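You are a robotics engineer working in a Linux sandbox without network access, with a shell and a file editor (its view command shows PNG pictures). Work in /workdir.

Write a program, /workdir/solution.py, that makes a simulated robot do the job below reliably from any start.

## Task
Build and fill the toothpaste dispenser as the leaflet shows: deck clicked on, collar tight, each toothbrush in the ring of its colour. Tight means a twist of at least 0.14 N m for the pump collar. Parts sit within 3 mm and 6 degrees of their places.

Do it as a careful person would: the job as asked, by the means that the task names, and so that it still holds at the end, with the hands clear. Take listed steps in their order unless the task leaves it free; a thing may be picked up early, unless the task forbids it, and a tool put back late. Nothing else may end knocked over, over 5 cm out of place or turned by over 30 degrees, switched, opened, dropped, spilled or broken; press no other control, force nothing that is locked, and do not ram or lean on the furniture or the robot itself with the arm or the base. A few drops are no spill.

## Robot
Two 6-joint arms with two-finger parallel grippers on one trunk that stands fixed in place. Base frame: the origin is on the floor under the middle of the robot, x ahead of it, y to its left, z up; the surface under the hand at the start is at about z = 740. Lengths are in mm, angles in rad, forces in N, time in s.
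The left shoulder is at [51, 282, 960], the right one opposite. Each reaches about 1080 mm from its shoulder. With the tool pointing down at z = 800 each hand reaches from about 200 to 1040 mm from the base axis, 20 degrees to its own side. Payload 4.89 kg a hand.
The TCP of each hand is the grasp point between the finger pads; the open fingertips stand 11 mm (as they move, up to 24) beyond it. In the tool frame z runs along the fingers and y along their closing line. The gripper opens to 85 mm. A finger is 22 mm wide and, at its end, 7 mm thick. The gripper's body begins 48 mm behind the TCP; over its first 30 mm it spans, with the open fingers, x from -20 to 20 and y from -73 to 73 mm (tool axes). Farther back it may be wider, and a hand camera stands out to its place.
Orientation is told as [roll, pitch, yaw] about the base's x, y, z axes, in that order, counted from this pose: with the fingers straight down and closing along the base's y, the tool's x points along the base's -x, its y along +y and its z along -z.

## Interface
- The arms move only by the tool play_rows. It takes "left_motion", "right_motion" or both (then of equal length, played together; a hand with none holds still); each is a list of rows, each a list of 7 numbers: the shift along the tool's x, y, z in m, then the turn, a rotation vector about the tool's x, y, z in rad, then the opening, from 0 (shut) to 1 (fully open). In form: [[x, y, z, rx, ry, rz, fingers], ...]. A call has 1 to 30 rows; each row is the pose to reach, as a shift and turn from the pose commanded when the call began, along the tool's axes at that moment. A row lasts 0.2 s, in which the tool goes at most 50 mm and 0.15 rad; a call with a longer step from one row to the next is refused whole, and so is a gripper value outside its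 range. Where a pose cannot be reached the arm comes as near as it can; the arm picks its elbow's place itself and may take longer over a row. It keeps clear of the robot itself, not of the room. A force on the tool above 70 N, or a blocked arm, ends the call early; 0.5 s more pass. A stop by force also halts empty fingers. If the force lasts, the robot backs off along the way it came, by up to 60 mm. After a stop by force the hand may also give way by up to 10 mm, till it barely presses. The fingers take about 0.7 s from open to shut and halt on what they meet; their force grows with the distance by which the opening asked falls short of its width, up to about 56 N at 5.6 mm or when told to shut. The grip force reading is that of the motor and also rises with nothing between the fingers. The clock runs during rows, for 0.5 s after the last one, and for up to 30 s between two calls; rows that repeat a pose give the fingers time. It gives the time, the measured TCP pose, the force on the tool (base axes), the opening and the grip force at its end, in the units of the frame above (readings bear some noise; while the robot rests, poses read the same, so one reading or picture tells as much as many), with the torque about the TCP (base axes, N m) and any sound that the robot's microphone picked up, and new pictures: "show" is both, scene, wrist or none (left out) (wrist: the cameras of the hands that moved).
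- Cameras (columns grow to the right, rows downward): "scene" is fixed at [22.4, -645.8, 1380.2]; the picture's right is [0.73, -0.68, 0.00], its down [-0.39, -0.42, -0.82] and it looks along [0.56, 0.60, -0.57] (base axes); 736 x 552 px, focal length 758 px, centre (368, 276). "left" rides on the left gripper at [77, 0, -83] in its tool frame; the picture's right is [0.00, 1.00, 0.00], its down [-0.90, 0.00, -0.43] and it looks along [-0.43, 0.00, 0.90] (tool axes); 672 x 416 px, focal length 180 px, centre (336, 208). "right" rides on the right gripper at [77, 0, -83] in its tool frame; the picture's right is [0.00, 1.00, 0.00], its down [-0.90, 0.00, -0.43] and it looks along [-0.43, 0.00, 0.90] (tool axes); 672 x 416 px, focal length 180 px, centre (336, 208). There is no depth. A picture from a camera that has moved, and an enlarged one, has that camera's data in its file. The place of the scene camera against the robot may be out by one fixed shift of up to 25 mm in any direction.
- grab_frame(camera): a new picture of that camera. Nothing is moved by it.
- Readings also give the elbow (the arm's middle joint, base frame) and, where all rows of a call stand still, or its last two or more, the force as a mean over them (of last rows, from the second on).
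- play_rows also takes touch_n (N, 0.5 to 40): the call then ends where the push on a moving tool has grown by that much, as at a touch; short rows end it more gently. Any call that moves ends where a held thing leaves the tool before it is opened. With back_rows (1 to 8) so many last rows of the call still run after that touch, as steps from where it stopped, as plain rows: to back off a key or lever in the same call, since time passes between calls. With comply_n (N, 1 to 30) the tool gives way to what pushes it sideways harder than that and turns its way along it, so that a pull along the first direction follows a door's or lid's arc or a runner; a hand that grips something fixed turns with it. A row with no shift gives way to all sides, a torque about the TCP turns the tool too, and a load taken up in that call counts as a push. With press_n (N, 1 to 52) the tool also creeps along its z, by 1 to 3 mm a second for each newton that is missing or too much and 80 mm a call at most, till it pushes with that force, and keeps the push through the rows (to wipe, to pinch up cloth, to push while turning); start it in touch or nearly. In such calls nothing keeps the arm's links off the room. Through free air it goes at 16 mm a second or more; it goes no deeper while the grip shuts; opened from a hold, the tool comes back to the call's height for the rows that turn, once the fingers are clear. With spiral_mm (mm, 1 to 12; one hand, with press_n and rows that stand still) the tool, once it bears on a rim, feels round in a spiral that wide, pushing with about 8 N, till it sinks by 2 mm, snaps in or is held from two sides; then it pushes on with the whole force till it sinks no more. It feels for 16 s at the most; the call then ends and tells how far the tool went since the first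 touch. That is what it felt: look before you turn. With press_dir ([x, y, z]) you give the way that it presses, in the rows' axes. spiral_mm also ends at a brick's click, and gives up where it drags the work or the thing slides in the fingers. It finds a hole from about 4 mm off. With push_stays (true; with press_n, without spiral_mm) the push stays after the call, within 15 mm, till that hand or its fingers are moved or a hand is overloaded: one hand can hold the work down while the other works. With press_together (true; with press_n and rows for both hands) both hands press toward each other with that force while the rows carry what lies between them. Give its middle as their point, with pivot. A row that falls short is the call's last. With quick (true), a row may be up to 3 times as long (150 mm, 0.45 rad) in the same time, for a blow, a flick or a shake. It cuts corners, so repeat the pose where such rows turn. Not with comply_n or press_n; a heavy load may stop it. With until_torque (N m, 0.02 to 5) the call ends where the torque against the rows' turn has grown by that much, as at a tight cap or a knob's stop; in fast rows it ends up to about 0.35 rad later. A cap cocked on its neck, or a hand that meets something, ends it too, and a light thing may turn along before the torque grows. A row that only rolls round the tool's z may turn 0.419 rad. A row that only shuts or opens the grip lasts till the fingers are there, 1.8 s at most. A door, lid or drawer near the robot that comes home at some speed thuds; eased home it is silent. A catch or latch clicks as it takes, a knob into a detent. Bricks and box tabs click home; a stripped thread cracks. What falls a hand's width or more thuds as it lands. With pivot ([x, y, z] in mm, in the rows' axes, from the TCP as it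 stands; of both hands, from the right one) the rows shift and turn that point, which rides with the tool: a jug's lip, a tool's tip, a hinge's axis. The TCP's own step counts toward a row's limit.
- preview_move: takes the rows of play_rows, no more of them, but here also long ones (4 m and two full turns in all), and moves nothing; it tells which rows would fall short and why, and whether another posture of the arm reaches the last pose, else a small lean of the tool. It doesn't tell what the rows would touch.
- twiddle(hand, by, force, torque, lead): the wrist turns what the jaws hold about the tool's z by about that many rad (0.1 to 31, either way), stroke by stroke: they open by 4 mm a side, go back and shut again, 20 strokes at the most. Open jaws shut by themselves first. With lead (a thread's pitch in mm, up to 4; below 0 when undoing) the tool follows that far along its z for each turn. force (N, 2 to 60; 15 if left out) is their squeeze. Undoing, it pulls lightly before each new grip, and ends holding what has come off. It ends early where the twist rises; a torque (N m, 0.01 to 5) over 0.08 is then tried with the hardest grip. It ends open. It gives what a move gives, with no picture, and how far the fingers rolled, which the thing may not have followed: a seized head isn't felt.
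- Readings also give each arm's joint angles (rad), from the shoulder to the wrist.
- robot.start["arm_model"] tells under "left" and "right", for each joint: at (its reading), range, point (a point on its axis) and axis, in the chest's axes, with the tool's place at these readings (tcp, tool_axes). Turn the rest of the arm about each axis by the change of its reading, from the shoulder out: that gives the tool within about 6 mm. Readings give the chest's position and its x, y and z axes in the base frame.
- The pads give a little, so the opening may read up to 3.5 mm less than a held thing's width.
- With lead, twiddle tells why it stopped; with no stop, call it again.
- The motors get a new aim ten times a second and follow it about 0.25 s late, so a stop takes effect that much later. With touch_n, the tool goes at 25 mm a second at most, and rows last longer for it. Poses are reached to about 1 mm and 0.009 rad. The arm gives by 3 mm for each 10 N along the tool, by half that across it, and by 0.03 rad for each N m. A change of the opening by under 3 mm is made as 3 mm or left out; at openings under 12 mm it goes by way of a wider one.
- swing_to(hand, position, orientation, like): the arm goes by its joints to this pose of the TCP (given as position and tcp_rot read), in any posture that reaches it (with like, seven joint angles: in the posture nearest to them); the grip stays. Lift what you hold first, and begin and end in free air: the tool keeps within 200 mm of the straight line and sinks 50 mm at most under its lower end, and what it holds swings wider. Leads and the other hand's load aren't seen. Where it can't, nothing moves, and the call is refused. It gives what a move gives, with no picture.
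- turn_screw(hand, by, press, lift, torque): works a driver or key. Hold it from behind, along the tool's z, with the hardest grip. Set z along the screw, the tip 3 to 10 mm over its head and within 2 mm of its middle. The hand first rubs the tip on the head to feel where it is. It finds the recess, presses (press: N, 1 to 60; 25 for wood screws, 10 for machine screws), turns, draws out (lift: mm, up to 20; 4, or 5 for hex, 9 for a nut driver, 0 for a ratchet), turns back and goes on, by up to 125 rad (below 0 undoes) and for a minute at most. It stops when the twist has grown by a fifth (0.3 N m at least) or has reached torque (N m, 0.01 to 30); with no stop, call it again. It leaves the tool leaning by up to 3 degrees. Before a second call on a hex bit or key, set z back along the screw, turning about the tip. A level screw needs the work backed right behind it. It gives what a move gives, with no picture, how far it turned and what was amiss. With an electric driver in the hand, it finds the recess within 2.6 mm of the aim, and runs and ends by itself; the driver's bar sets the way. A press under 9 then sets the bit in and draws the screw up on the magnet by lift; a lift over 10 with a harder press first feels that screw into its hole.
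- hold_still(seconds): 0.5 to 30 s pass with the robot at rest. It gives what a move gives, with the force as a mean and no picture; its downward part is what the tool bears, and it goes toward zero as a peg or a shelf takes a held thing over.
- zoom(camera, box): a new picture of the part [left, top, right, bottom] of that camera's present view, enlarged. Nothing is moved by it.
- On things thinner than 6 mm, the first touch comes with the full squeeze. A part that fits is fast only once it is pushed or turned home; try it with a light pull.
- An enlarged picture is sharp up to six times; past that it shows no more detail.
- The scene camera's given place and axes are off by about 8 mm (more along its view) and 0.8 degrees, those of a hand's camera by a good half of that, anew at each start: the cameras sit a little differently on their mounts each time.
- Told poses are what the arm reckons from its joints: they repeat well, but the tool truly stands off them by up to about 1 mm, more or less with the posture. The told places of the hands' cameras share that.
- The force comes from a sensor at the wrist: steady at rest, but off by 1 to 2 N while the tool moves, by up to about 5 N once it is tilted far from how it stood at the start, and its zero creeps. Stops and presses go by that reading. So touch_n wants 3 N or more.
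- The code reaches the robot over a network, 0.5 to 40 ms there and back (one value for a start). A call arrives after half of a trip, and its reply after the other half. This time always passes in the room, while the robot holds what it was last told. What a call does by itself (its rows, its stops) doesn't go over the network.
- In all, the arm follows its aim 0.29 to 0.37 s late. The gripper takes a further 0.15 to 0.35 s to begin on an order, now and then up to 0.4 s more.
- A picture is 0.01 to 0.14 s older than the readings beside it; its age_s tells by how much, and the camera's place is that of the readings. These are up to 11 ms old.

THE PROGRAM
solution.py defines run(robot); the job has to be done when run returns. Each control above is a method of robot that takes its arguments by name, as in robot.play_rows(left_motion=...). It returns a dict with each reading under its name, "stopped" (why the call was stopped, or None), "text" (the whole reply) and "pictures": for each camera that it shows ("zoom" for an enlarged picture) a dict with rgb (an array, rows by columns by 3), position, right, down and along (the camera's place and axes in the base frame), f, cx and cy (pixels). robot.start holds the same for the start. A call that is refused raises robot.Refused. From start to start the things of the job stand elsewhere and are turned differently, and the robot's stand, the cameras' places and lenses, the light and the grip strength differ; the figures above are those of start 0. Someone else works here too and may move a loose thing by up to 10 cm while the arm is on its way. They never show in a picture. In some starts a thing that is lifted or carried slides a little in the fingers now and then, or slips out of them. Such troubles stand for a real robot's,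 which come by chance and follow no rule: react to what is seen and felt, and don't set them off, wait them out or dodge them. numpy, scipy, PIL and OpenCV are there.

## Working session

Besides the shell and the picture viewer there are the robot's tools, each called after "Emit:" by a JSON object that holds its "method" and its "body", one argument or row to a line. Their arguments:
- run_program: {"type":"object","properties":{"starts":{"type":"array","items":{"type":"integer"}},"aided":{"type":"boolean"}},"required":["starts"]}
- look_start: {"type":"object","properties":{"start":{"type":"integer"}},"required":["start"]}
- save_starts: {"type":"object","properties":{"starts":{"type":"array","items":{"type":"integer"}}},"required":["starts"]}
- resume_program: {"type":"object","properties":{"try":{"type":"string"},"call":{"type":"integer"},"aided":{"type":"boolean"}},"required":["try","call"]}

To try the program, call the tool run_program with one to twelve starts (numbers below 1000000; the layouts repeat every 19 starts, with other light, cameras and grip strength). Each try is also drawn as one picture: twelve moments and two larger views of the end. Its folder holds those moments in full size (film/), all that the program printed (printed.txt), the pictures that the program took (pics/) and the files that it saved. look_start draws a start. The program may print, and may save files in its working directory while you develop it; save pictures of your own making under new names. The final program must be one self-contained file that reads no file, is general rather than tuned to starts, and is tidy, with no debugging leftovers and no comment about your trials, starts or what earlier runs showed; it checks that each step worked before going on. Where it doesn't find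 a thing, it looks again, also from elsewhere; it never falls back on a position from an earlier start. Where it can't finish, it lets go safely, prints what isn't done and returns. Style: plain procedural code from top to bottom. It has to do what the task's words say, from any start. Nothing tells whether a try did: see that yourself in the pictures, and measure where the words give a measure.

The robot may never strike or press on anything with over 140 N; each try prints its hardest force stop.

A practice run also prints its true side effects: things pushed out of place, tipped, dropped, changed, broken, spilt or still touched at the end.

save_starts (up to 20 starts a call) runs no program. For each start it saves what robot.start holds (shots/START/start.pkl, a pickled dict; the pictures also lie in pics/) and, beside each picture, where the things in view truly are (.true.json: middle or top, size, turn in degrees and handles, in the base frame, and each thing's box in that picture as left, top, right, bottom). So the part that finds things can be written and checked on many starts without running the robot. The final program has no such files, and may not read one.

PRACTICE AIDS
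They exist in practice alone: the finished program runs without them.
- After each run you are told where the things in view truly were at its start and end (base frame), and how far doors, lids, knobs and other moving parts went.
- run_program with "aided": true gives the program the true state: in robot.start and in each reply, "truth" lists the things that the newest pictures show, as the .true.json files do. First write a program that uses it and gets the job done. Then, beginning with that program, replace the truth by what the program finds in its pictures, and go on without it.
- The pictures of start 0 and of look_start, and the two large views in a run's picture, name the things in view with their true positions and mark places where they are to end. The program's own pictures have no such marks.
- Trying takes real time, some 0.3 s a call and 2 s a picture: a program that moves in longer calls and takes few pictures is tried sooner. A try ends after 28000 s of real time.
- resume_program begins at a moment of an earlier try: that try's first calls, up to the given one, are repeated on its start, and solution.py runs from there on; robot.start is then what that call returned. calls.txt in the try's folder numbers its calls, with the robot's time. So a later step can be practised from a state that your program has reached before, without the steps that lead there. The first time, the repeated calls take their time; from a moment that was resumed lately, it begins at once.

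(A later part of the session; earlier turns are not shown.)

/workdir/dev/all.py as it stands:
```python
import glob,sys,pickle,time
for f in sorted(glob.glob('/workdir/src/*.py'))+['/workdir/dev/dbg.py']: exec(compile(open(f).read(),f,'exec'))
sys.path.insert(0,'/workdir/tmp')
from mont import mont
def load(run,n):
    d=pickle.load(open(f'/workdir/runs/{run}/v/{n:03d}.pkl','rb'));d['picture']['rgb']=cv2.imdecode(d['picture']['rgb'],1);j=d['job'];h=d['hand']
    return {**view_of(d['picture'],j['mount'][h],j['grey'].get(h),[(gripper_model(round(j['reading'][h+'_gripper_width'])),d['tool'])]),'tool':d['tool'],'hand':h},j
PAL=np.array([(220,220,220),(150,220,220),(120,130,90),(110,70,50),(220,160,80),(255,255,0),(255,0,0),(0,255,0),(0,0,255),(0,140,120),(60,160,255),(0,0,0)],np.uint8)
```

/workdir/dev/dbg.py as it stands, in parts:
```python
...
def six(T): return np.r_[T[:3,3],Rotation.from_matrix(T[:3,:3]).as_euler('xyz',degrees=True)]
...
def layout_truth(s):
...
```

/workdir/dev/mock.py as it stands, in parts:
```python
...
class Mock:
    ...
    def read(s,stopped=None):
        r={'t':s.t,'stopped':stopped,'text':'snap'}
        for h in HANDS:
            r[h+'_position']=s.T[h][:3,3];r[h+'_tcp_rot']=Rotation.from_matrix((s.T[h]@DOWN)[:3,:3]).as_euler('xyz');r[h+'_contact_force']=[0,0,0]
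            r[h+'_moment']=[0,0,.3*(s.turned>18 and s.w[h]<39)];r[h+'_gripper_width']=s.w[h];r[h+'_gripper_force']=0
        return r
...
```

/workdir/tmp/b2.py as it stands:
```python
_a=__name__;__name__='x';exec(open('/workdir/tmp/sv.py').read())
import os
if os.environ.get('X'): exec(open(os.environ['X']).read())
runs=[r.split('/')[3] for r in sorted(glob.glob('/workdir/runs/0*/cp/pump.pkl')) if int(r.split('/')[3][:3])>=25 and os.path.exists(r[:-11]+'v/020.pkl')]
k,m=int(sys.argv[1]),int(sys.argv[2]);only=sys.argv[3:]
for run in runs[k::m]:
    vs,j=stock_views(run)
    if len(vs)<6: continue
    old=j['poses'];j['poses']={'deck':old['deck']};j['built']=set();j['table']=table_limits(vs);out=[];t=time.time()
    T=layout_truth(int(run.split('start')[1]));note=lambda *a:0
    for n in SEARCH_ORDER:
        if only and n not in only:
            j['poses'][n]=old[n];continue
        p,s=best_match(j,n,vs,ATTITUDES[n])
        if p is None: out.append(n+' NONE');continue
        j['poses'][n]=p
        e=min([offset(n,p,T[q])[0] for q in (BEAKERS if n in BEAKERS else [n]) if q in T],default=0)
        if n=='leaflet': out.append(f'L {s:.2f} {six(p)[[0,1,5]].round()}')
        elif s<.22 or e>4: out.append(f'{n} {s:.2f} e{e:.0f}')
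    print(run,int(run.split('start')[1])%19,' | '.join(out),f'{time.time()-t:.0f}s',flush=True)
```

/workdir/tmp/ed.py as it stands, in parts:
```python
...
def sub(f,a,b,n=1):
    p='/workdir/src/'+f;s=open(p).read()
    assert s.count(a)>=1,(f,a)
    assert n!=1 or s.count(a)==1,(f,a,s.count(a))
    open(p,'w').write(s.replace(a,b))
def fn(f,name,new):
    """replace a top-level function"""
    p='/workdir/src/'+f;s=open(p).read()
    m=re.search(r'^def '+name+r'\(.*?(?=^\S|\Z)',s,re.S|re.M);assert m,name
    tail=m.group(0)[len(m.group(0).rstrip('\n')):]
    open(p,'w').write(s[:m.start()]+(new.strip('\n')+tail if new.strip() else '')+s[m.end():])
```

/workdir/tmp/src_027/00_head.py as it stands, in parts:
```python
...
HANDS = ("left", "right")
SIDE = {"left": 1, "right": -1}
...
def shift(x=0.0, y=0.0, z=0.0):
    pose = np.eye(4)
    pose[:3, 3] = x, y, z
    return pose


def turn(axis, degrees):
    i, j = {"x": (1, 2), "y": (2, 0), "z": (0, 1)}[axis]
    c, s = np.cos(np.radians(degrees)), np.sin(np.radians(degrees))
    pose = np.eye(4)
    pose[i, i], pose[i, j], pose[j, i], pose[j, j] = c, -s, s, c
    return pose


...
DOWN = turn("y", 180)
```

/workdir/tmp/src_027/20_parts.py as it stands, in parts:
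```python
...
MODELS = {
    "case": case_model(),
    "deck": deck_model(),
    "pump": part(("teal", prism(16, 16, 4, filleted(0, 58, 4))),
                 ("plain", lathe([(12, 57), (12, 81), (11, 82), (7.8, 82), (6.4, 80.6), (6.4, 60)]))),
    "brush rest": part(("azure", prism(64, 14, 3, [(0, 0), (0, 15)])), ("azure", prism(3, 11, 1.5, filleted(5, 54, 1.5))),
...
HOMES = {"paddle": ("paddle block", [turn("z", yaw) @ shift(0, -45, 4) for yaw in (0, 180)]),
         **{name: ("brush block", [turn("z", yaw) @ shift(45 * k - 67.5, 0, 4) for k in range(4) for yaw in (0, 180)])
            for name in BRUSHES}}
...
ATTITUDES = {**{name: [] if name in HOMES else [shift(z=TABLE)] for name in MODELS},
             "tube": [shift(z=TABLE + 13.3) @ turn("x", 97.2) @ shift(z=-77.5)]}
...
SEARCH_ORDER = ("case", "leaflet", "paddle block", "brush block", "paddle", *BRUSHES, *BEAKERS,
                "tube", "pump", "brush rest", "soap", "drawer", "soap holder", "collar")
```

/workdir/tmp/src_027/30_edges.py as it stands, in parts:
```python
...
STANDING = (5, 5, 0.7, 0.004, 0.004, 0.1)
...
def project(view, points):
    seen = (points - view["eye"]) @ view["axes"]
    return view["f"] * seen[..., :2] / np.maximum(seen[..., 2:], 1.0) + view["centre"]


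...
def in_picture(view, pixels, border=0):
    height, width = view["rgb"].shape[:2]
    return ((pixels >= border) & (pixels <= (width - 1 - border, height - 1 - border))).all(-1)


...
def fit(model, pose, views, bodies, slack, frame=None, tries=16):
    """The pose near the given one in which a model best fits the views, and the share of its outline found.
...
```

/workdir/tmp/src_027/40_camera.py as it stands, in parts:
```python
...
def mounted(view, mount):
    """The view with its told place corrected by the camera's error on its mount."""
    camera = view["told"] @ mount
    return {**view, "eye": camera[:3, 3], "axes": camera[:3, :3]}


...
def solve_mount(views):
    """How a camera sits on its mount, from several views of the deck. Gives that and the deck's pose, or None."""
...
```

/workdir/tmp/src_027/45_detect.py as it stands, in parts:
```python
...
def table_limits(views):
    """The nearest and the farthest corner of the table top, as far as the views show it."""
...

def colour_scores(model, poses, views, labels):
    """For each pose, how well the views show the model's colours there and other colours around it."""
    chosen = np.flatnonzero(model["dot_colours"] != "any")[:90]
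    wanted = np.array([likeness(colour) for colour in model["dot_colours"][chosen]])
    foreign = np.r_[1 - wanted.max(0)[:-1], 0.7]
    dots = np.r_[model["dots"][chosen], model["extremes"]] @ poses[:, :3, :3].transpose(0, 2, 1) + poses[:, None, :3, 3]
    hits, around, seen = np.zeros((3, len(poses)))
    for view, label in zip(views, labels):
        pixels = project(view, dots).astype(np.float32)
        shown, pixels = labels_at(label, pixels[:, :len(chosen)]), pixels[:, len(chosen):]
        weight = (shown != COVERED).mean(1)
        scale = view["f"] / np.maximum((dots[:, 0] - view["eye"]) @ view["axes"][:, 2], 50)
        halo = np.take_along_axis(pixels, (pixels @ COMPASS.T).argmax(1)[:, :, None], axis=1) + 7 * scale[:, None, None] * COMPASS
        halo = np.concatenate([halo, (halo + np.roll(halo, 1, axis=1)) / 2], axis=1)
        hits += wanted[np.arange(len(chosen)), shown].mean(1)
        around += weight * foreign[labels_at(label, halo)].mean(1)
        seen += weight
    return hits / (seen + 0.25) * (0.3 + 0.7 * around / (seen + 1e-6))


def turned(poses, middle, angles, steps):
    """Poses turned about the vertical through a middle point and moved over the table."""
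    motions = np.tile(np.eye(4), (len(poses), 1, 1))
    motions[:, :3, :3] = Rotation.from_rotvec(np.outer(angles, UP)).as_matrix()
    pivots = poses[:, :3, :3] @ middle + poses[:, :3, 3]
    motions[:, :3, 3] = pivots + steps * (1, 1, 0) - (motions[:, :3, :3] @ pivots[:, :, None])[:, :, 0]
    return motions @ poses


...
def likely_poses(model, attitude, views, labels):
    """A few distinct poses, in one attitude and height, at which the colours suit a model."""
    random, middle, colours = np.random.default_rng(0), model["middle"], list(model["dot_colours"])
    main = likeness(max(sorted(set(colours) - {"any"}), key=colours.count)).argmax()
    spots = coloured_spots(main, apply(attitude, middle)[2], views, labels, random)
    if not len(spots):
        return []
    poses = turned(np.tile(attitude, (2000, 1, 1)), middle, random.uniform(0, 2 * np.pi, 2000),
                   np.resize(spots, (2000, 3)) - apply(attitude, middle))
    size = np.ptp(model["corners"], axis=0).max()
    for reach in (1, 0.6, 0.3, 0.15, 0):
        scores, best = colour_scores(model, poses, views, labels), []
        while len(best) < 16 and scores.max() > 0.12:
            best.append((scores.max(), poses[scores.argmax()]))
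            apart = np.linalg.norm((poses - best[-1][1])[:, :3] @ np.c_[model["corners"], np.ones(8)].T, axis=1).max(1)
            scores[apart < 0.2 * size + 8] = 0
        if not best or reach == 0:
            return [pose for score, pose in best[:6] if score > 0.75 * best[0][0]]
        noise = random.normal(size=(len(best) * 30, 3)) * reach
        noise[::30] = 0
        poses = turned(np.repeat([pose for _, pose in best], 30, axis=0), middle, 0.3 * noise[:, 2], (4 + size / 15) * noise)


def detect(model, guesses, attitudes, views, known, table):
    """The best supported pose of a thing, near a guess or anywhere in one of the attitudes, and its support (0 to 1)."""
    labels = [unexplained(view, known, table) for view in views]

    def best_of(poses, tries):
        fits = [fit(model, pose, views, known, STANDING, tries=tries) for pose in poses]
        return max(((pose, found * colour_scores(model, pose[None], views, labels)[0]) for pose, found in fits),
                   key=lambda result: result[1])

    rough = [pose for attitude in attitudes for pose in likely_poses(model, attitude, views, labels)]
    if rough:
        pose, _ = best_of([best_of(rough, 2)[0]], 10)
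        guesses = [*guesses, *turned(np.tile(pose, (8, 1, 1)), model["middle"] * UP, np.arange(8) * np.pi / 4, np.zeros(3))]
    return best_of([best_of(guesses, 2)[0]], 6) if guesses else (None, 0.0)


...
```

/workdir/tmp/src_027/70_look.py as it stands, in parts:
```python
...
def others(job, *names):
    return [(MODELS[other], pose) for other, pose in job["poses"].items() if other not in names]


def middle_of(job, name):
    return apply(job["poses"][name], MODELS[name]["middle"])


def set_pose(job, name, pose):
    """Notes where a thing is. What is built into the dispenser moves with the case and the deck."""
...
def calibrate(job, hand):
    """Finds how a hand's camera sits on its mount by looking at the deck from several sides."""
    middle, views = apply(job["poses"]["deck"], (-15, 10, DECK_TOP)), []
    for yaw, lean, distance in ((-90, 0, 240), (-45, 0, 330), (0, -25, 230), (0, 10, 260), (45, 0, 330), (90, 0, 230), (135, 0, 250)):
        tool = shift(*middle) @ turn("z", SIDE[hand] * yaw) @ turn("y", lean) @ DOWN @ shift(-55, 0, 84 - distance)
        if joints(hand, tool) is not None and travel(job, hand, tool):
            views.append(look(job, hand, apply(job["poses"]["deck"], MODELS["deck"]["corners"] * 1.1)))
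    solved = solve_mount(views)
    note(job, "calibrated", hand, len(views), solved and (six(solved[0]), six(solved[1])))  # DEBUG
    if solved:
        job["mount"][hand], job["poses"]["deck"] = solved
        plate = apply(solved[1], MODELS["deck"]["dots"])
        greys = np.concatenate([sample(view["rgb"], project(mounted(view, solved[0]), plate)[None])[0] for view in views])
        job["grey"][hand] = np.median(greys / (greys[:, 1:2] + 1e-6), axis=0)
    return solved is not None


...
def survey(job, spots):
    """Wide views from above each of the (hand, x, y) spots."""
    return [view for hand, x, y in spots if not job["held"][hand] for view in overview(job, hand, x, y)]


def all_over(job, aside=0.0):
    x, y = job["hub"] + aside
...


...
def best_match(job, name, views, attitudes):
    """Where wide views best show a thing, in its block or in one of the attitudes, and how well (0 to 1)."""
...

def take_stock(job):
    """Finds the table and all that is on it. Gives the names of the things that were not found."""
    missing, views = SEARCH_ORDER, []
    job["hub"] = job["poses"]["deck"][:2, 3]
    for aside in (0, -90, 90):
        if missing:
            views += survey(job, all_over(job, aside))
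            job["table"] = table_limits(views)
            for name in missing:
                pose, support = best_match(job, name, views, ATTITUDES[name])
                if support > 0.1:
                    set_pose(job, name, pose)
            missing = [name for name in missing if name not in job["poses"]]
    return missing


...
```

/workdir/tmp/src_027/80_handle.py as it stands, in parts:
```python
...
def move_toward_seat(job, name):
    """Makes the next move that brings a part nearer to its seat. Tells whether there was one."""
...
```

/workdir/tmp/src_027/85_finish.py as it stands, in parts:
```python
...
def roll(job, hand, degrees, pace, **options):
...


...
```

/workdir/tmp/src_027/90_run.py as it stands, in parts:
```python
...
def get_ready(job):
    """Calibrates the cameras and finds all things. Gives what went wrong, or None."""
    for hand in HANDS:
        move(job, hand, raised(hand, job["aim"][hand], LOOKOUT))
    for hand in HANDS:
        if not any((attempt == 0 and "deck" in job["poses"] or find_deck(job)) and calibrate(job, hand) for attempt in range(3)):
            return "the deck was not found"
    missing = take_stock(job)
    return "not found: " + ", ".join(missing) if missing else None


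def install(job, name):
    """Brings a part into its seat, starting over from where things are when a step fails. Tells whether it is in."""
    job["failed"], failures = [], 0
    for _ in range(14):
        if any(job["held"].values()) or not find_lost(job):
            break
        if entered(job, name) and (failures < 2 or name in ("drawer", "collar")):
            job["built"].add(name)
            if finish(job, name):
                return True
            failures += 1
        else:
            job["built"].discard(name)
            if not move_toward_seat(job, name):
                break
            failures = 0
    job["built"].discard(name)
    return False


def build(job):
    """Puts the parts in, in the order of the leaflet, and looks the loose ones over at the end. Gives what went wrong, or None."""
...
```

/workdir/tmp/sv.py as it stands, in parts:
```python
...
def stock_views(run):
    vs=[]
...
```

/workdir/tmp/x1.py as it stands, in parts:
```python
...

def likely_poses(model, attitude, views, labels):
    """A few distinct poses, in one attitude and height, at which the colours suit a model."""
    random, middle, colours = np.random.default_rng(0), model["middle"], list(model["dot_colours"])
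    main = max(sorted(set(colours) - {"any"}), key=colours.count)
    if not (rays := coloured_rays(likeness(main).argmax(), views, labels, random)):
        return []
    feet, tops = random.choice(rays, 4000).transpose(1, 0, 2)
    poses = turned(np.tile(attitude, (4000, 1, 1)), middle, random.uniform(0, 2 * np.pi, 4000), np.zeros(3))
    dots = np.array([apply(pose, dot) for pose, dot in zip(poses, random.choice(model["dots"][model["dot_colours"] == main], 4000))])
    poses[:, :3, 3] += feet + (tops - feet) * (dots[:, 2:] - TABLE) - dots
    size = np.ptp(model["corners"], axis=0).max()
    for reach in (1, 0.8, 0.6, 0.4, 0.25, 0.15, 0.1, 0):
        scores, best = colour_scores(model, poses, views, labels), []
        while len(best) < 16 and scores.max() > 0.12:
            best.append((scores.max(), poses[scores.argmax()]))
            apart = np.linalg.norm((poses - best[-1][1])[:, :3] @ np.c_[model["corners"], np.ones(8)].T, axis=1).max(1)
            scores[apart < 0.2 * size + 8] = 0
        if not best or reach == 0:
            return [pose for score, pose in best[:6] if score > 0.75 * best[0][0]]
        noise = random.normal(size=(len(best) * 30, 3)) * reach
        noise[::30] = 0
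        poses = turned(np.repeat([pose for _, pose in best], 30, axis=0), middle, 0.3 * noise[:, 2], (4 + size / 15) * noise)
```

```bash
cd /workdir && export OMP_NUM_THREADS=1 && python - <<'E'
s=open('src/45_detect.py').read()
a=s.index('def colour_scores');b=s.index('def turned')
cs=s[a:b].replace('[:90]','[:180000 // len(poses)]').replace('halo = np.concatenate([halo, (halo + np.roll(halo, 1, axis=1)) / 2], axis=1)','halo = np.concatenate(np.linspace(halo, np.roll(halo, 1, axis=1), 4, endpoint=False), axis=1)')
a=s.index('def likely_poses');b=s.index('def detect')
lp=s[a:b].replace('(1, 0.6, 0.3, 0.15, 0)','(1, 0.8, 0.6, 0.4, 0.25, 0.15, 0.1, 0)')
open('tmp/x2.py','w').write(cs+lp)
open('tmp/x3.py','w').write(cs.replace('180000 // len(poses)','max(90,180000 // len(poses))')+open('tmp/x1.py').read())
E
(X=tmp/x2.py python tmp/b2.py 0 1 leaflet > tmp/a.txt &  X=tmp/x3.py python tmp/b2.py 0 1 leaflet > tmp/b.txt; wait); paste tmp/a.txt <(cut -d' ' -f3- tmp/b.txt) | sort -k2n
```

```text
025_start0 0 L 0.36 [842. -50. -91.] 4s	L 0.36 [842. -50. -91.] 4s
027_start57 0 L 0.41 [841. -46. -91.] 4s	L 0.41 [841. -46. -91.] 4s
027_start58 1 L 0.38 [947. -46. -91.] 4s	L 0.38 [947. -46. -91.] 4s
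027_start59 2 L 0.37 [1008. -264.  -80.] 4s	L 0.37 [1008. -264.  -80.] 4s
027_start60 3 L 0.24 [ 903. -169. -102.] 4s	L 0.23 [ 904. -172. -103.] 4s
027_start61 4 L 0.29 [915.  64. -91.] 4s	L 0.29 [915.  64. -91.] 4s
025_start5 5 L 0.38 [921.   6. -96.] 3s	L 0.38 [921.   6. -96.] 4s
027_start62 5 L 0.41 [920.   7. -96.] 3s	L 0.42 [920.   7. -96.] 4s
025_start6 6 L 0.39 [1021. -100.  -84.] 4s	L 0.39 [1021. -100.  -84.] 4s
027_start63 6 L 0.36 [1021. -101.  -84.] 3s	L 0.36 [1021. -101.  -84.] 4s
027_start64 7 L 0.42 [988.   6. -90.] 4s	L 0.42 [988.   6. -90.] 4s
025_start8 8 L 0.35 [ 904. -114.  -91.] 4s	L 0.20 [ 903. -104.  -91.] 4s
027_start65 8 L 0.26 [ 901. -125.  -91.] 4s	L 0.44 [ 902. -113.  -92.] 4s
025_start9 9 L 0.37 [1049. -186.  -95.] 4s	L 0.37 [1049. -186.  -95.] 4s
027_start66 9 L 0.42 [1051. -184.  -95.] 3s	L 0.42 [1051. -184.  -95.] 4s
026_start10 10 L 0.32 [906. -74. -86.] 4s	L 0.32 [906. -74. -86.] 4s
026_start11 11 L 0.46 [1061.   43.  -95.] 3s	L 0.46 [1061.   43.  -95.] 4s
026_start12 12 L 0.30 [1006.  -67.  -82.] 4s	L 0.30 [1006.  -67.  -82.] 4s
025_start13 13 L 0.35 [985. -37. -93.] 4s	L 0.35 [985. -37. -93.] 4s
026_start13 13 L 0.32 [984. -38. -93.] 4s	L 0.32 [984. -38. -93.] 4s
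025_start14 14 L 0.35 [ 920. -204.  -87.] 4s	L 0.09 [ 832. -209.   93.] 4s
026_start14 14 L 0.39 [ 921. -205.  -87.] 4s	L 0.39 [ 921. -205.  -87.] 4s
026_start15 15 L 0.35 [981. -55. -88.] 4s	L 0.36 [981. -55. -88.] 4s
025_start16 16 L 0.47 [ 905. -191.  -99.] 4s	L 0.05 [ 820. -162.   67.] 4s
026_start17 17 L 0.37 [968.  84. -88.] 4s	L 0.37 [968.  84. -88.] 4s
026_start18 18 L 0.29 [897.  34. -93.] 4s	L 0.29 [897.  34. -93.] 4s
```

```bash
cd /workdir/tmp && cat > e.py <<'E'
from ed import *
sub('45_detect.py','[:90]','[:180000 // len(poses)]')
sub('45_detect.py','halo = np.concatenate([halo, (halo + np.roll(halo, 1, axis=1)) / 2], axis=1)','halo = np.concatenate(np.linspace(halo, np.roll(halo, 1, axis=1), 4, endpoint=False), axis=1)')
sub('45_detect.py','(1, 0.6, 0.3, 0.15, 0)','(1, 0.8, 0.6, 0.4, 0.25, 0.15, 0.1, 0)')
fn('70_look.py','take_stock','''def take_stock(job, *asides):
    """Finds the table and all that is loose on it, and looks from further aside while anything is in doubt."""
    supports, views = {name: 0.1 for name in SEARCH_ORDER if name not in job["built"]}, []
    for aside in asides:
        if doubtful := [name for name in supports if supports[name] < (0.15 if name == "paddle" else 0.22)]:
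            views += survey(job, all_over(job, aside))
            job["table"] = table_limits(views)
            for name in doubtful:
                pose, support = best_match(job, name, views, ATTITUDES[name])
                if support > supports[name]:
                    supports[name] = support
                    set_pose(job, name, pose)
''')
sub('90_run.py','''    missing = take_stock(job)
''','''    job["hub"] = job["poses"]["deck"][:2, 3]
    take_stock(job, 0, -90, 90)
    missing = [name for name in MODELS if name not in job["poses"]]
''')
sub('90_run.py','''job["failed"], failures = [], 0''','''job["failed"], failures, asides = [], 0, [-90, 90]''')
sub('90_run.py','''            if not move_toward_seat(job, name):
                break
            failures = 0
''','''            failures = 0
            if not move_toward_seat(job, name):
                if not asides:
                    break
                take_stock(job, asides.pop())
''')
E
cat ed.py; python e.py; cd ..; export OMP_NUM_THREADS=1; grep -h "identify paddle 0" runs/02[5-7]*/log.txt | awk '{printf "%s ",$5}'; echo; (timeout 560 python tmp/b2.py 0 2 > tmp/a.txt &  timeout 560 python tmp/b2.py 1 2 > tmp/b.txt; wait); cat tmp/a.txt tmp/b.txt | sort -k2n
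```

```text
import re,sys
def sub(f,a,b,n=1):
    p='/workdir/src/'+f;s=open(p).read()
    assert s.count(a)>=1,(f,a)
    assert n!=1 or s.count(a)==1,(f,a,s.count(a))
    open(p,'w').write(s.replace(a,b))
def fn(f,name,new):
    """replace a top-level function"""
    p='/workdir/src/'+f;s=open(p).read()
    m=re.search(r'^def '+name+r'\(.*?(?=^\S|\Z)',s,re.S|re.M);assert m,name
    tail=m.group(0)[len(m.group(0).rstrip('\n')):]
    open(p,'w').write(s[:m.start()]+(new.strip('\n')+tail if new.strip() else '')+s[m.end():])
0.18 0.18 0.13 0.27 0.22 0.16 0.16 0.2 0.18 0.19 0.17 0.01 0.22 0.52 0.23 0.13 0.16 0.42 0.16 0.2 0.19 0.18 0.25 0.12 0.1 0.12 0.2 0.2 0.14 0.22 0.19 
025_start0 0 L 0.36 [842. -50. -91.] | brush block 0.21 e1 | paddle 0.18 e1 | pump 0.17 e0 47s
027_start57 0 L 0.41 [841. -46. -91.] | paddle 0.18 e3 | green brush 0.29 e4 | blue brush 0.21 e3 49s
027_start58 1 L 0.38 [947. -46. -91.] | brush block 0.20 e4 | paddle 0.16 e0 | red brush 0.23 e4 | green brush 0.22 e4 | blue brush 0.19 e4 48s
027_start59 2 L 0.37 [1008. -264.  -80.] | red brush 0.19 e1 | yellow brush 0.20 e1 | green brush 0.18 e1 | second beaker 0.19 e0 49s
027_start60 3 L 0.24 [ 903. -169. -102.] | paddle block 0.20 e3 | brush block 0.21 e1 | paddle 0.10 e4 | red brush 0.19 e1 | yellow brush 0.18 e1 | blue brush 0.17 e0 | second beaker 0.20 e1 | tube 0.24 e4 | soap 0.20 e2 48s
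027_start61 4 L 0.29 [915.  64. -91.] | paddle block 0.23 e4 | brush block 0.13 e3 | paddle 0.09 e5 | red brush 0.16 e2 | yellow brush 0.17 e5 | blue brush 0.15 e5 | second beaker 0.19 e2 | tube 0.15 e3 | pump 0.13 e5 49s
025_start5 5 L 0.38 [921.   6. -96.] 50s
027_start62 5 L 0.41 [920.   7. -96.] | paddle 0.20 e0 48s
025_start6 6 L 0.39 [1021. -100.  -84.] | paddle 0.16 e2 50s
025_start8 8 L 0.35 [ 904. -114.  -91.] | paddle block 0.18 e4 | brush block 0.20 e1 | paddle 0.15 e4 | pump 0.20 e1 51s
025_start9 9 L 0.37 [1049. -186.  -95.] | paddle 0.20 e0 52s
026_start10 10 L 0.32 [906. -74. -86.] | brush block 0.21 e2 | paddle 0.17 e2 | red brush 0.21 e1 | yellow brush 0.18 e2 | blue brush 0.16 e1 | second beaker 0.21 e1 51s
026_start11 11 L 0.46 [1061.   43.  -95.] | paddle 0.18 e2 52s
026_start12 12 L 0.30 [1006.  -67.  -82.] | brush block 0.20 e2 | paddle 0.20 e1 | red brush 0.18 e2 | yellow brush 0.17 e3 | blue brush 0.20 e2 52s
025_start13 13 L 0.35 [985. -37. -93.] | paddle 0.18 e1 | red brush 0.21 e1 | yellow brush 0.20 e2 | green brush 0.20 e2 | blue brush 0.22 e2 49s
026_start13 13 L 0.32 [984. -38. -93.] | brush block 0.20 e1 | paddle 0.21 e1 | red brush 0.15 e2 | yellow brush 0.17 e3 | green brush 0.17 e2 | blue brush 0.16 e2 | second beaker 0.20 e2 52s
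025_start14 14 L 0.35 [ 920. -204.  -87.] | paddle block 0.22 e1 | paddle 0.12 e1 | red brush 0.22 e0 | yellow brush 0.17 e1 | blue brush 0.18 e1 49s
026_start14 14 L 0.39 [ 921. -205.  -87.] | paddle block 0.21 e1 | paddle 0.13 e2 | yellow brush 0.19 e1 53s
026_start15 15 L 0.36 [981. -55. -88.] | paddle block 0.20 e1 | brush block 0.19 e2 | paddle 0.16 e3 | red brush 0.16 e3 | green brush 0.19 e3 | blue brush 0.16 e3 | soap 0.30 e4 52s
025_start16 16 L 0.47 [ 905. -191.  -99.] 49s
026_start17 17 L 0.37 [968.  84. -88.] | paddle 0.16 e2 | red brush 0.17 e1 | yellow brush 0.18 e1 | tube 0.21 e2 50s
026_start18 18 L 0.29 [898.  33. -94.] | brush block 0.19 e1 | paddle 0.19 e1 | red brush 0.18 e1 | yellow brush 0.16 e4 | blue brush 0.19 e1 | pump 0.22 e0 52s
```

```bash
cd /workdir && cat tmp/ev.sh; for s in 57 58 60 61 63 64 65 66; do echo "== $s: $(tail -1 runs/027_start$s/log.txt | cut -c1-14) $(cat runs/027_start$s/printed.txt | tr '\n' ' ' | cut -c1-120)"; grep -c "insert" runs/027_start$s/log.txt; awk '/checkpoint pump/{f=1} f' runs/027_start$s/log.txt | grep "identify\|search\|FAILED\|final twist\|no twist\|heard\|None$\|slide" | cut -c1-130; awk '/placed/{n=NF; if($(n-1)>2||$n>4) print}' runs/027_start$s/log.txt | cut -c1-80; awk '/insert/{c[$4" "$5]++} END{}' runs/027_start$s/log.txt; python - <<E
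import re,collections
c=collections.Counter(re.search(r'insert (.*?) \[',l).group(1) for l in open('runs/027_start$s/log.txt') if ' insert ' in l)
print({k:v for k,v in c.items() if v>(4 if k=='drawer' else 2)})
E
done
```

```text
#!/bin/bash
# tmp/ev.sh RUN FROMTIME N
grep -E '!!!|search#|identify|=== ' /workdir/runs/$1/log.txt | awk -v t=$2 '{x=$1; gsub(/[^0-9]/,"",x)} x+0>=t' | sed 's/np.float64//g; s/  */ /g; s/ c[0-9]*\]/]/; s/\[ /[/g; s/\([0-9][0-9]\)\.[0-9]*/\1/g; s/=== transfer \(.*\) \(left\|right\) \([0-9.]*\) .*\] /T \1 \2 \3 /' | cut -c1-110 | head -${3:-50}
== 57: [1407s c248] p The dispenser is built and filled. 
38
[460s c107]    > heard: snap
[730s c120] final twist [0.11 0.14 0.14 0.16 0.19 0.16 0.18 0.19 0.19]
[953s c166] === transfer tube left 7.6 64 [ 0.   16.51 95.   90.   90.    0.  ] None
[1038s c176]    > heard: thud | stopped in row 7 (left hand): the held thing left the tool
[1038s c176]    TRAVEL FAILED left False [ 565.21  -70.62  906.19 -179.23   46.6   177.66]
[1052s c178] identify tube 0.37 [605.7  220.96 763.01  97.2    0.    77.7 ]
[1052s c186] === transfer tube left 7.4 64 [ 0.   16.51 95.   90.   90.    0.  ] None
[334s c85] placed paddle 3.462096474416969 1.2961102872007844
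[344s c87] placed paddle 2.4133630173859464 0.6866278645899396
{'brush rest': 3, 'paddle': 3, 'tube': 6}
== 58: [1312s c223]   The dispenser is built and filled. 
35
[303s c87] === transfer deck right 0.1 28 [ -3.   13.   44.1 180.    0.    0. ] None
[510s c117]    > heard: snap
[789s c131] final twist [0.14 0.14 0.17 0.16 0.19 0.21]
[299s c83] placed paddle 3.1444153314296677 1.1471016800532865
[1190s c194] placed yellow brush 2.198996197799494 0.4449512076454834
{'deck': 4, 'collar': 3}
== 60: [1489s c249] p The dispenser is built and filled. 
37
[231s c71] identify brush rest 0.32 [ 672.19   89.76  740.      0.      0.   -158.25]
[356s c89] === transfer deck right 0.1 28 [ -3.   13.   44.1 180.    0.    0. ] None
[456s c103]    > heard: thud | stopped in row 6 (left hand): the held thing left the tool
[456s c103]    TRAVEL FAILED left False [ 482.94 -178.    787.95  179.99   -0.33  -13.13]
[475s c107] identify drawer 0.38 [413.45  79.05 740.     0.     0.   -62.96]
[605s c127]    > heard: thud | stopped in row 10 (right hand): the held thing left the tool
[605s c127]    TRAVEL FAILED right False [ 527.42 -125.43  910.36  179.97   -0.25 -101.39]
[617s c132] identify deck 0.37 [ 824.91 -507.02  740.      0.      0.   -179.24]
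[670s c142]    > heard: snap
[964s c156] final twist [0.11 0.11 0.14 0.15 0.17 0.21 0.22]
[1386s c219] placed yellow brush 2.1466974347687837 0.7679256601386816
[1489s c233] placed blue brush 2.1224666846278266 0.4945261084517959
[1489s c235] placed soap 2.220221797716226 0.9836038613888461
[1489s c249] placed blue brush 2.083269664871523 0.48995222411218803
{'deck': 4, 'drawer': 6, 'collar': 3}
== 61: [1507s c256]   The dispenser is built and filled. 
39
[347s c90] === transfer deck right 0.1 28 [ -3.   13.   44.1 180.    0.    0. ] None
[606s c131]    > heard: snap
[881s c143] final twist [0.11 0.12 0.13 0.15 0.17 0.19 0.19]
[1152s c184]    TRAVEL FAILED left False [ 577.19   48.55  902.36 -179.3    54.71  178.79]
[1166s c187] identify tube 0.06 [738.36 121.31 763.01  97.2    0.   -56.71]
[1193s c200]   search#152 4 tube 0.34 spot [625.07  57.4 ] middle [655.46  81.74 821.88] [ 99.88  -3.03 106.1 ]
[1378s c225] placed yellow brush 2.349374131420067 1.3114462904680155
[1478s c241] placed soap 2.100050937548924 1.084157398076088
{'deck': 8, 'drawer': 5}
== 63: [1403s c235]   The dispenser is built and filled. 
37
[315s c88] === transfer deck right 0.1 28 [ -3.   13.   44.1 180.    0.    0. ] None
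[503s c117] identify deck 0.39 [ 625.47 -522.75  740.      0.      0.    133.45]
[557s c128]    > heard: snap
[865s c144] final twist [0.11 0.12 0.13 0.15 0.15 0.19 0.19 0.18]
[1375s c221] placed soap 2.191071142615175 1.4804624632079062
{'paddle': 3, 'deck': 4, 'collar': 4}
== 64: [1318s c218]   The dispenser is built and filled. 
36
[314s c85] === transfer deck left 0.1 28 [ -3.   13.   44.1 180.    0.  180. ] None
[518s c117]    > heard: snap
[793s c129] final twist [0.12 0.13 0.15 0.18 0.16 0.19 0.22]
[1289s c203] placed blue brush 2.0215549447140027 1.0755204348831982
[1289s c205] placed soap 2.192725516304382 1.3066124401309602
[1289s c218] placed blue brush 2.025484430823997 1.0786834984692162
{'paddle': 3, 'deck': 4, 'drawer': 5}
== 65: [1303s c223] p The dispenser is built and filled. 
36
[305s c86] === transfer deck right 0.2 28 [ -3.   13.   44.1 180.    0.  180. ] None
[524s c119]    > heard: snap
[776s c131] final twist [0.16 0.16 0.14 0.18 0.2  0.19]
[305s c84] placed paddle 2.9327433681221895 1.069088234119154
[1199s c194] placed yellow brush 2.0708859135059314 0.9050374560360352
{'paddle': 3, 'deck': 4, 'collar': 3}
== 66: [1445s c235]   The dispenser is built and filled. 
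37
[235s c71] identify brush rest 0.5 [835.83 -11.54 740.     0.     0.    84.33]
[512s c115]    > heard: snap
[777s c127] final twist [0.12 0.13 0.15 0.15 0.16 0.19 0.2 ]
[946s c153] identify first beaker 0.48 [ 709.48 -509.03  740.      0.      0.     48.69]
[1041s c176] === transfer tube left 7.5 64 [  0.    15.95  90.73  -0.    75.   -90.  ] None
[1114s c183] identify tube 0.49 [722.32  -6.45 763.01  97.2    0.   128.01]
[1420s c233] placed green brush 2.0311790071046487 1.2756391934080864
{'drawer': 8, 'tube': 3}
```

```bash
cd /workdir && export OMP_NUM_THREADS=1 && cat > tmp/d2.py <<'E'
__name__='x';exec(open('/workdir/tmp/sv.py').read())
for run in sys.argv[1:]:
    vs,j=stock_views(run);print(run,[six(j['mount'][h]) for h in HANDS],j['lens']['left']['f'])
    for v in vs:
        out=[]
        for n in('deck','case','pump','paddle block','brush block','soap holder','drawer'):
            u=project(v,middle_of(j,n))
            if not in_picture(v,u,30): continue
            p,f=fit(MODELS[n],j['poses'][n],[v],others(j,n),STANDING,tries=6)
            out.append(f"{n[:4]}@{u.round().astype(int)} {f:.2f} {(p-j['poses'][n])[:2,3].round(1)}")
        print(v['hand'][0],v['eye'].round(),' | '.join(out))
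E
python tmp/d2.py 027_start61 027_start62; grep calibrated runs/027*/log.txt | cut -c6-200
```

```text
027_start61 [array([-5.35, -2.85,  5.27, -0.  , -0.06, -0.62]), array([ 3.19, -1.61, -0.06, -0.54,  0.33, -0.54])] 179.7
r [ 441. -133. 1152.] deck@[414 195] 0.60 [-1.4  0. ] | case@[402 300] 0.57 [2.4 1.3] | pump@[375 385] 0.44 [ 2.7 -0.1] | brus@[209 311] 0.44 [-1.3  0.5] | soap@[259 231] 0.44 [-0.3 -0.3] | draw@[520 323] 0.42 [-1.5 -0.3]
r [ 671. -134. 1152.] case@[426 119] 0.67 [ 2.6 -0.7] | pump@[387 256] 0.47 [ 2.1 -2.1] | brus@[174 146] 0.43 [-0.6 -1.8] | draw@[575 168] 0.54 [-2.4 -2.6]
r [ 670. -394. 1153.] pump@[573 258] 0.53 [-0.6 -1.4] | brus@[382 149] 0.37 [-6.7 -0.6]
r [ 441. -394. 1152.] deck@[606 197] 0.54 [-4.  -0.1] | case@[570 301] 0.53 [0.1 2. ] | brus@[370 313] 0.45 [-3.6  0.8] | soap@[438 233] 0.62 [-2.9 -0.1]
l [ 440.   78. 1148.] deck@[259 197] 0.53 [0.9 0.5] | case@[266 303] 0.46 [4.6 2.7] | padd@[551 267] 0.47 [0.5 0.6] | brus@[ 78 314] 0.40 [2.1 2.2] | soap@[115 233] 0.34 [2.8 1.2] | draw@[396 327] 0.36 [ 0.1 -0.4]
l [ 671.   78. 1148.] case@[246 120] 0.42 [ 0.9 -0.2] | pump@[236 258] 0.25 [0.3 3.7] | padd@[622  68] 0.37 [ 0.7 -1.5] | draw@[415 169] 0.32 [ 1.6 -0.6]
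l [ 671.  338. 1148.] pump@[ 48 256] 0.14 [1.3 2.2] | padd@[391  64] 0.48 [-0.1 -0.1] | draw@[213 166] 0.37 [ 0.3 -0.3]
l [ 441.  338. 1148.] deck@[ 65 194] 0.48 [4.1 1.4] | case@[ 95 300] 0.28 [7.2 1.1] | padd@[376 265] 0.44 [3.9 1. ] | draw@[239 324] 0.31 [1.5 1.1]
027_start62 [array([-4.76,  0.36, -0.27,  0.02,  0.12, -0.37]), array([ 3.24, -3.14,  5.86, -0.01,  0.2 ,  0.64])] 179.7
r [ 410.  -41. 1146.] deck@[412 197] 0.60 [-0.2  0.3] | case@[369 312] 0.60 [-0.3  0.3] | pump@[540 329] 0.54 [-1.8  0.6] | padd@[613 246] 0.60 [-1.9  0.9] | brus@[166 359] 0.55 [-0.7  0.4] | soap@[158 246] 0.48 [-0.1  0. ] | draw@[544 227] 0.37 [ 0.1 -1.1]
r [ 640.  -41. 1146.] case@[378 137] 0.65 [-0.   0.6] | pump@[601 161] 0.59 [-1.3  1.2] | brus@[117 218] 0.58 [-0.1  0.3] | soap@[95 33] 0.63 [-0.3 -0.2]
r [ 640. -301. 1146.] case@[600 135] 0.55 [-0.1  0.7] | brus@[312 215] 0.62 [-0.1  0.2] | soap@[337  32] 0.68 [-0.1 -0.1]
r [ 410. -301. 1146.] deck@[607 194] 0.57 [ 0.2 -0.1] | case@[538 310] 0.57 [0.3 0.8] | brus@[318 356] 0.46 [ 0.  -0.1] | soap@[338 244] 0.55 [ 0.2 -0.1]
l [ 412.  171. 1154.] deck@[257 195] 0.64 [ 2.  -0.6] | case@[234 308] 0.59 [ 2.1 -0.4] | pump@[405 329] 0.53 [0.6 0.3] | padd@[469 248] 0.65 [-0.   0.3] | brus@[ 46 350] 0.56 [ 2.2 -0.3] | draw@[396 227] 0.64 [0.2 0.4]
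l [ 642.  171. 1155.] case@[205 135] 0.63 [ 2.  -0.6] | pump@[427 163] 0.54 [ 0.3 -0.2] | padd@[515  39] 0.54 [-0.1 -0.1]
l [ 643.  431. 1154.] pump@[213 161] 0.45 [ 0.4 -0.1] | padd@[280  35] 0.47 [0.3 0. ]
l [ 412.  431. 1155.] deck@[ 66 194] 0.61 [ 1.9 -0.5] | case@[ 69 308] 0.48 [ 1.9 -0.5] | pump@[241 328] 0.44 [ 0.5 -0.3] | padd@[293 247] 0.54 [ 0.3 -0.2] | draw@[214 227] 0.56 [0.  0.2]
027_start57/log.txt:[36s c2] calibrated left 7 (array([ 7.92,  1.46,  3.64, -0.17, -0.14,  0.17]), array([394.65,  -3.14, 740.  ,   0.21,  -0.01, -87.54]))
027_start57/log.txt:[72s c3] calibrated right 7 (array([-2.96,  3.74, 13.02,  0.59, -0.06,  0.22]), array([396.29,  -2.38, 740.  ,   0.1 ,   0.03, -87.35]))
027_start58/log.txt:[36s c2] calibrated left 7 (array([ 0.69, -3.16,  8.85, -0.29,  0.39,  0.1 ]), array([503.45, -12.32, 740.  ,   0.48,  -0.04, -84.94]))
027_start58/log.txt:[72s c3] calibrated right 7 (array([ 1.3 ,  0.32, -9.89,  0.04,  0.3 , -0.05]), array([504.88, -12.96, 740.  ,   0.28,  -0.11, -84.4 ]))
027_start59/log.txt:[36s c2] calibrated left 7 (array([ 0.69,  0.03,  2.93, -0.1 ,  0.11,  0.15]), array([ 606.15, -142.3 ,  740.  ,    0.17,    0.04,  -92.69]))
027_start59/log.txt:[72s c3] calibrated right 7 (array([ 3.22,  1.96,  6.62,  0.13, -0.01, -0.33]), array([ 605.09, -142.43,  740.  ,    0.22,    0.01,  -92.48]))
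027_start60/log.txt:[32s c1] calibrated left 6 (array([ 4.12, -4.36, -8.44, -0.19,  0.1 , -0.81]), array([ 449.42, -106.7 ,  740.  ,    0.18,   -0.02,  -87.15]))
027_start60/log.txt:[68s c2] calibrated right 7 (array([-0.51, -1.57, -6.62,  0.29, -0.03,  0.03]), array([ 448.24, -106.97,  740.  ,    0.15,    0.05,  -87.52]))
027_start61/log.txt:[36s c2] calibrated left 7 (array([-5.35, -2.85,  5.27, -0.  , -0.06, -0.62]), array([457.89, -25.73, 740.  ,   0.12,  -0.01, -89.25]))
027_start61/log.txt:[71s c2] calibrated right 7 (array([ 3.19, -1.61, -0.06, -0.54,  0.33, -0.54]), array([458.28, -26.48, 740.  ,   0.19,   0.06, -89.43]))
027_start62/log.txt:[37s c2] calibrated left 7 (array([-4.76,  0.36, -0.27,  0.02,  0.12, -0.37]), array([430.49,  64.9 , 740.  ,   0.11,  -0.01, -87.75]))
027_start62/log.txt:[69s c2] calibrated right 6 (array([ 3.24, -3.14,  5.86, -0.01,  0.2 ,  0.64]), array([428.39,  65.66, 740.  ,   0.1 ,   0.01, -87.82]))
027_start63/log.txt:[37s c2] calibrated left 7 (array([-2.1 , -4.18,  7.3 ,  0.37, -0.25,  0.42]), array([547.94, -94.91, 740.  ,   0.27,   0.01, -89.98]))
027_start63/log.txt:[73s c3] calibrated right 7 (array([-1.13, -0.51,  0.76, -0.14,  0.4 ,  0.14]), array([546.5 , -93.21, 740.  ,   0.32,   0.1 , -90.21]))
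027_start64/log.txt:[36s c2] calibrated left 7 (array([-2.63, -2.67,  5.42, -0.37,  0.07, -0.34]), array([556.57,  39.18, 740.  ,   0.23,   0.04, -87.43]))
027_start64/log.txt:[72s c3] calibrated right 7 (array([-5.22, -0.83, -1.89, -0.11,  0.37,  0.3 ]), array([555.89,  39.93, 740.  ,   0.22,   0.06, -87.19]))
027_start65/log.txt:[33s c2] calibrated left 6 (array([ 1.5 ,  1.08, 11.57, -0.17,  0.01, -0.15]), array([448.51, -79.39, 740.  ,   0.17,   0.14, -93.55]))
027_start65/log.txt:[68s c3] calibrated right 7 (array([ 3.64, -3.47,  7.99,  0.18, -0.37,  0.06]), array([449.02, -79.49, 740.  ,   0.08,  -0.02, -93.36]))
027_start66/log.txt:[32s c1] calibrated left 6 (array([ 2.21,  3.2 ,  6.59,  0.12,  0.17, -0.32]), array([ 600.42, -191.99,  740.  ,    0.21,   -0.03,  -89.25]))
027_start66/log.txt:[68s c2] calibrated right 7 (array([ 0.05, -2.54, -1.99,  0.17, -0.09, -0.37]), array([ 601.59, -191.94,  740.  ,    0.15,    0.  ,  -89.64]))
```

```bash
cd /workdir && export OMP_NUM_THREADS=1 && cat > tmp/d3.py <<'E'
__name__='x';exec(open('/workdir/tmp/sv.py').read())
for run in sys.argv[1:]:
    vs,j=stock_views(run);T=layout_truth(int(run.split('start')[1]))
    cal={h:[] for h in HANDS}
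    for n in range(1,20):
        v,jj=load(run,n)
        if 'hub' in jj: break
        if 'deck' in jj['poses']: cal[v['hand']].append(v)
    for h in HANDS:
        ex=[{**mounted(v,np.eye(4)),'labels':v['labels']*0} for v in vs if v['hand']==h][::3]
        a=solve_mount(cal[h]);b=solve_mount(cal[h]+ex)
        print(run[-2:],h[0],six(a[0]).round(2),(six(a[1])-six(T['deck']))[[0,1,5]],'->',six(b[0]).round(2),(six(b[1])-six(T['deck']))[[0,1,5]])
E
python tmp/d3.py $(cd runs; ls -d 027* 026_start1[0358])
```

```text
10 l [ 1.91 -5.92  6.82 -0.24 -0.46  0.15] [ 0.42 -0.12 -0.28] -> [ 2.23 -5.98  6.8  -0.25 -0.42 -0.15] [ 0.5  -0.17  0.  ]
10 r [-0.14  4.25 -6.04 -0.18 -0.12 -0.2 ] [ 1.52  0.3  -0.13] -> [-0.02  4.04 -6.09 -0.22 -0.08 -0.38] [1.58 0.29 0.05]
13 l [ 2.48 -8.52  3.65  0.67  0.41  0.06] [ 0.3   0.13 -0.26] -> [ 2.34 -8.5   3.7   0.68  0.49 -0.09] [ 0.33  0.06 -0.1 ]
13 r [ 4.62 -1.54 10.89 -0.19 -0.04 -0.3 ] [0.13 1.14 0.28] -> [ 4.61 -1.57 10.89 -0.21 -0.16  0.03] [ 0.04  1.19 -0.09]
15 l [ 0.03  1.01  9.84 -0.22 -0.02  0.4 ] [ 0.78  0.41 -1.  ] -> [-0.13  1.05  9.91 -0.2   0.21 -0.08] [ 0.88  0.32 -0.47]
15 r [ 0.75  3.41  3.18 -0.18 -0.2   0.74] [-0.85 -0.51 -1.02] -> [ 0.39  3.51  3.19 -0.16  0.04  0.34] [-0.74 -0.62 -0.56]
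18 l [ 1.79  0.27 -4.69  0.16 -0.25  0.34] [0.2  1.02 0.16] -> [ 1.34  0.34 -4.58  0.18 -0.12  0.25] [0.24 1.   0.3 ]
18 r [ -3.41  -3.82 -11.37   0.21   0.05   0.25] [ 0.61 -0.3  -0.39] -> [ -3.98  -3.79 -11.37   0.2    0.4   -0.37] [ 0.81 -0.41  0.32]
57 l [ 7.92  1.45  3.63 -0.17 -0.14  0.18] [-0.35 -0.14  0.45] -> [ 8.33  1.58  3.66 -0.15 -0.3   0.36] [-0.39 -0.13  0.23]
57 r [-2.96  3.74 13.02  0.59 -0.06  0.22] [1.29 0.62 0.65] -> [-3.04  3.65 12.97  0.57 -0.23  0.67] [1.16 0.67 0.17]
58 l [ 0.69 -3.21  8.83 -0.3   0.39  0.12] [0.45 0.68 0.05] -> [ 0.83 -3.01  8.9  -0.25  0.42 -0.06] [0.48 0.65 0.23]
58 r [ 1.3   0.32 -9.9   0.04  0.3  -0.05] [1.88 0.04 0.6 ] -> [ 1.06  0.39 -9.93  0.05  0.17  0.47] [1.74 0.1  0.07]
59 l [ 0.7   0.03  2.93 -0.1   0.11  0.15] [0.15 0.7  0.31] -> [ 0.75 -0.1   2.88 -0.13  0.14  0.03] [0.18 0.69 0.43]
59 r [ 3.22  1.97  6.62  0.13 -0.01 -0.33] [-0.91  0.57  0.52] -> [ 3.19  1.87  6.6   0.1  -0.08 -0.14] [-0.96  0.59  0.32]
60 l [ 4.13 -4.37 -8.45 -0.19  0.1  -0.8 ] [0.42 0.3  0.84] -> [ 4.63 -4.28 -8.42 -0.18 -0.18 -0.32] [0.28 0.43 0.28]
60 r [-0.52 -1.57 -6.63  0.29 -0.03  0.02] [-0.76  0.03  0.48] -> [-0.38 -1.75 -6.65  0.25 -0.15  0.28] [-0.83  0.06  0.19]
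61 l [-5.35 -2.86  5.27 -0.   -0.06 -0.62] [-0.11  0.27  0.75] -> [-5.12 -2.72  5.32  0.04 -0.37  0.05] [-0.4   0.4  -0.01]
61 r [ 3.19 -1.6  -0.05 -0.54  0.33 -0.54] [ 0.28 -0.48  0.57] -> [ 3.46 -1.56 -0.02 -0.54  0.07 -0.01] [ 0.12 -0.39 -0.02]
62 l [-4.76  0.38 -0.25  0.03  0.13 -0.37] [ 0.5  -0.1   0.26] -> [-4.58  0.32 -0.29  0.01  0.1  -0.41] [ 0.5  -0.1   0.27]
62 r [ 3.24 -3.14  5.87 -0.01  0.2   0.64] [-1.61  0.66  0.18] -> [ 3.38 -3.35  5.82 -0.06  0.19  0.59] [-1.6   0.65  0.21]
63 l [-2.1  -4.18  7.3   0.37 -0.25  0.42] [ 0.94 -0.91  0.02] -> [-1.32 -4.06  7.24  0.39 -0.48  0.56] [ 0.85 -0.86 -0.2 ]
63 r [-1.13 -0.5   0.76 -0.14  0.4   0.15] [-0.49  0.79 -0.22] -> [-1.61 -0.48  0.72 -0.14  0.56  0.02] [-0.46  0.75 -0.03]
64 l [-2.63 -2.66  5.43 -0.37  0.07 -0.34] [ 0.57  0.18 -0.44] -> [-2.96 -2.82  5.42 -0.41  0.22 -0.54] [ 0.66  0.14 -0.18]
64 r [-5.22 -0.83 -1.89 -0.11  0.37  0.31] [-0.11  0.93 -0.19] -> [-5.08 -0.96 -1.9  -0.14  0.32  0.35] [-0.12  0.93 -0.26]
65 l [ 1.5   1.09 11.57 -0.17  0.01 -0.14] [-0.49  0.61 -0.56] -> [ 2.    0.83 11.43 -0.23 -0.03 -0.35] [-0.45  0.58 -0.38]
65 r [ 3.64 -3.47  7.99  0.18 -0.37  0.06] [ 0.02  0.51 -0.36] -> [ 3.93 -3.58  8.03  0.16 -0.46  0.1 ] [ 0.01  0.52 -0.44]
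66 l [ 2.21  3.21  6.59  0.12  0.17 -0.31] [-0.58  0.01  0.74] -> [ 2.04  3.18  6.59  0.11  0.1  -0.04] [-0.62  0.04  0.47]
66 r [ 0.05 -2.54 -1.99  0.17 -0.09 -0.37] [0.59 0.06 0.36] -> [-0.12 -2.27 -1.91  0.23 -0.03 -0.42] [0.61 0.04 0.43]
```

```bash
cd /workdir/tmp && cat > e.py <<'E'
from ed import *
sub('70_look.py','''    for yaw, lean, distance in ((-90, 0, 240), (-45, 0, 330), (0, -25, 230), (0, 10, 260), (45, 0, 330), (90, 0, 230), (135, 0, 250)):
        tool = shift(*middle) @ turn("z", SIDE[hand] * yaw) @ turn("y", lean) @ DOWN @ shift(-55, 0, 84 - distance)
''','''    for yaw, lean, distance, aside in ((-90, 0, 240, 0), (-45, 0, 330, 0), (0, 0, 290, -160), (0, -25, 230, 0), (0, 10, 260, 0),
                                       (0, 0, 290, 160), (45, 0, 330, 0), (90, 0, 230, 0), (135, 0, 250, 0)):
        tool = shift(*middle) @ turn("z", SIDE[hand] * yaw) @ turn("y", lean) @ DOWN @ shift(-55, aside, 84 - distance)
''')
sub('70_look.py','''supports[name] < (0.15 if name == "paddle" else 0.22)]''','''supports[name] < 0.22]''')
sub('70_look.py','''                if support > supports[name]:
''','''                support *= 2 if name in HOMES else 1
                if support > supports[name]:
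''')
E
python e.py; cd ..; grep -B1 "placed paddle" runs/027*/log.txt runs/025*/log.txt | grep fit | cut -c6-150
```

```text
027_start57/log.txt-[334s c85]   fit#54 paddle [0.4  0.48] d [-3.14  0.35 -1.4 ] [-0.12 -1.28 -0.14]
027_start57/log.txt-[344s c86]   fit#56 paddle [0.52 0.66] d [ 1.79  0.13 -1.61] [-0.    0.68  0.06]
027_start58/log.txt-[299s c83]   fit#50 paddle [0.38 0.47] d [-2.86 -0.35 -1.27] [ 0.09 -1.14  0.14]
027_start58/log.txt-[303s c84]   fit#52 paddle [0.51 0.53] d [-0.21  0.22 -0.06] [-0.03 -0.03  0.02]
027_start60/log.txt-[356s c87]   fit#54 paddle [0.45 0.35] d [-0.52 -0.07 -0.08] [-0.01 -0.07  0.4 ]
027_start61/log.txt-[347s c87]   fit#58 paddle [0.37 0.45] d [ 0.02  0.08 -0.97] [-0.18  0.03 -0.  ]
027_start62/log.txt-[287s c83]   fit#49 paddle [0.48 0.63] d [-3.51  0.38 -1.32] [-0.09 -1.4  -0.09]
027_start62/log.txt-[291s c85]   fit#51 paddle [0.58 0.58] d [-0.03  0.46 -0.03] [-0.04 -0.   -0.18]
027_start63/log.txt-[315s c85]   fit#52 paddle [0.48 0.53] d [-0.31 -0.01 -0.07] [-0.01 -0.05  0.11]
027_start64/log.txt-[314s c83]   fit#52 paddle [0.43 0.46] d [-0.6  -0.23 -0.07] [ 0.02 -0.08  0.16]
027_start65/log.txt-[305s c84]   fit#51 paddle [0.34 0.44] d [-2.59 -0.77 -1.14] [ 0.27 -1.03  0.05]
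027_start66/log.txt-[342s c86]   fit#53 paddle [0.48 0.51] d [0.26 0.35 0.04] [-0.06  0.02 -0.02]
025_start0/log.txt-[309s c77]   fit#50 paddle [0.4  0.43] d [0.19 0.19 0.05] [-0.01  0.12 -0.05]
025_start13/log.txt-[351s c78]   fit#50 paddle [0.4  0.46] d [-2.91  0.35 -1.59] [-0.1  -1.19 -0.19]
025_start13/log.txt-[368s c79]   fit#52 paddle [0.35 0.43] d [1.51 0.08 0.19] [-0.17 -2.5  -0.13]
025_start16/log.txt-[305s c77]   fit#49 paddle [0.43 0.5 ] d [0.06 0.14 0.74] [0.42 0.1  0.07]
025_start5/log.txt-[288s c77]   fit#49 paddle [0.48 0.52] d [-0.44  0.38 -0.07] [-0.06 -0.07  0.05]
025_start6/log.txt-[308s c78]   fit#50 paddle [0.5  0.53] d [-0.59 -0.27 -0.07] [ 0.03 -0.09  0.16]
025_start8/log.txt-[300s c78]   fit#50 paddle [0.38 0.5 ] d [-2.64 -1.62 -1.25] [ 0.64 -1.05 -0.16]
025_start8/log.txt-[314s c79]   fit#52 paddle [0.44 0.41] d [0.48 0.11 0.11] [ 0.03  0.08 -0.4 ]
025_start9/log.txt-[342s c79]   fit#53 paddle [0.48 0.48] d [ 0.49 -0.36  0.1 ] [0.09 0.25 0.16]
```

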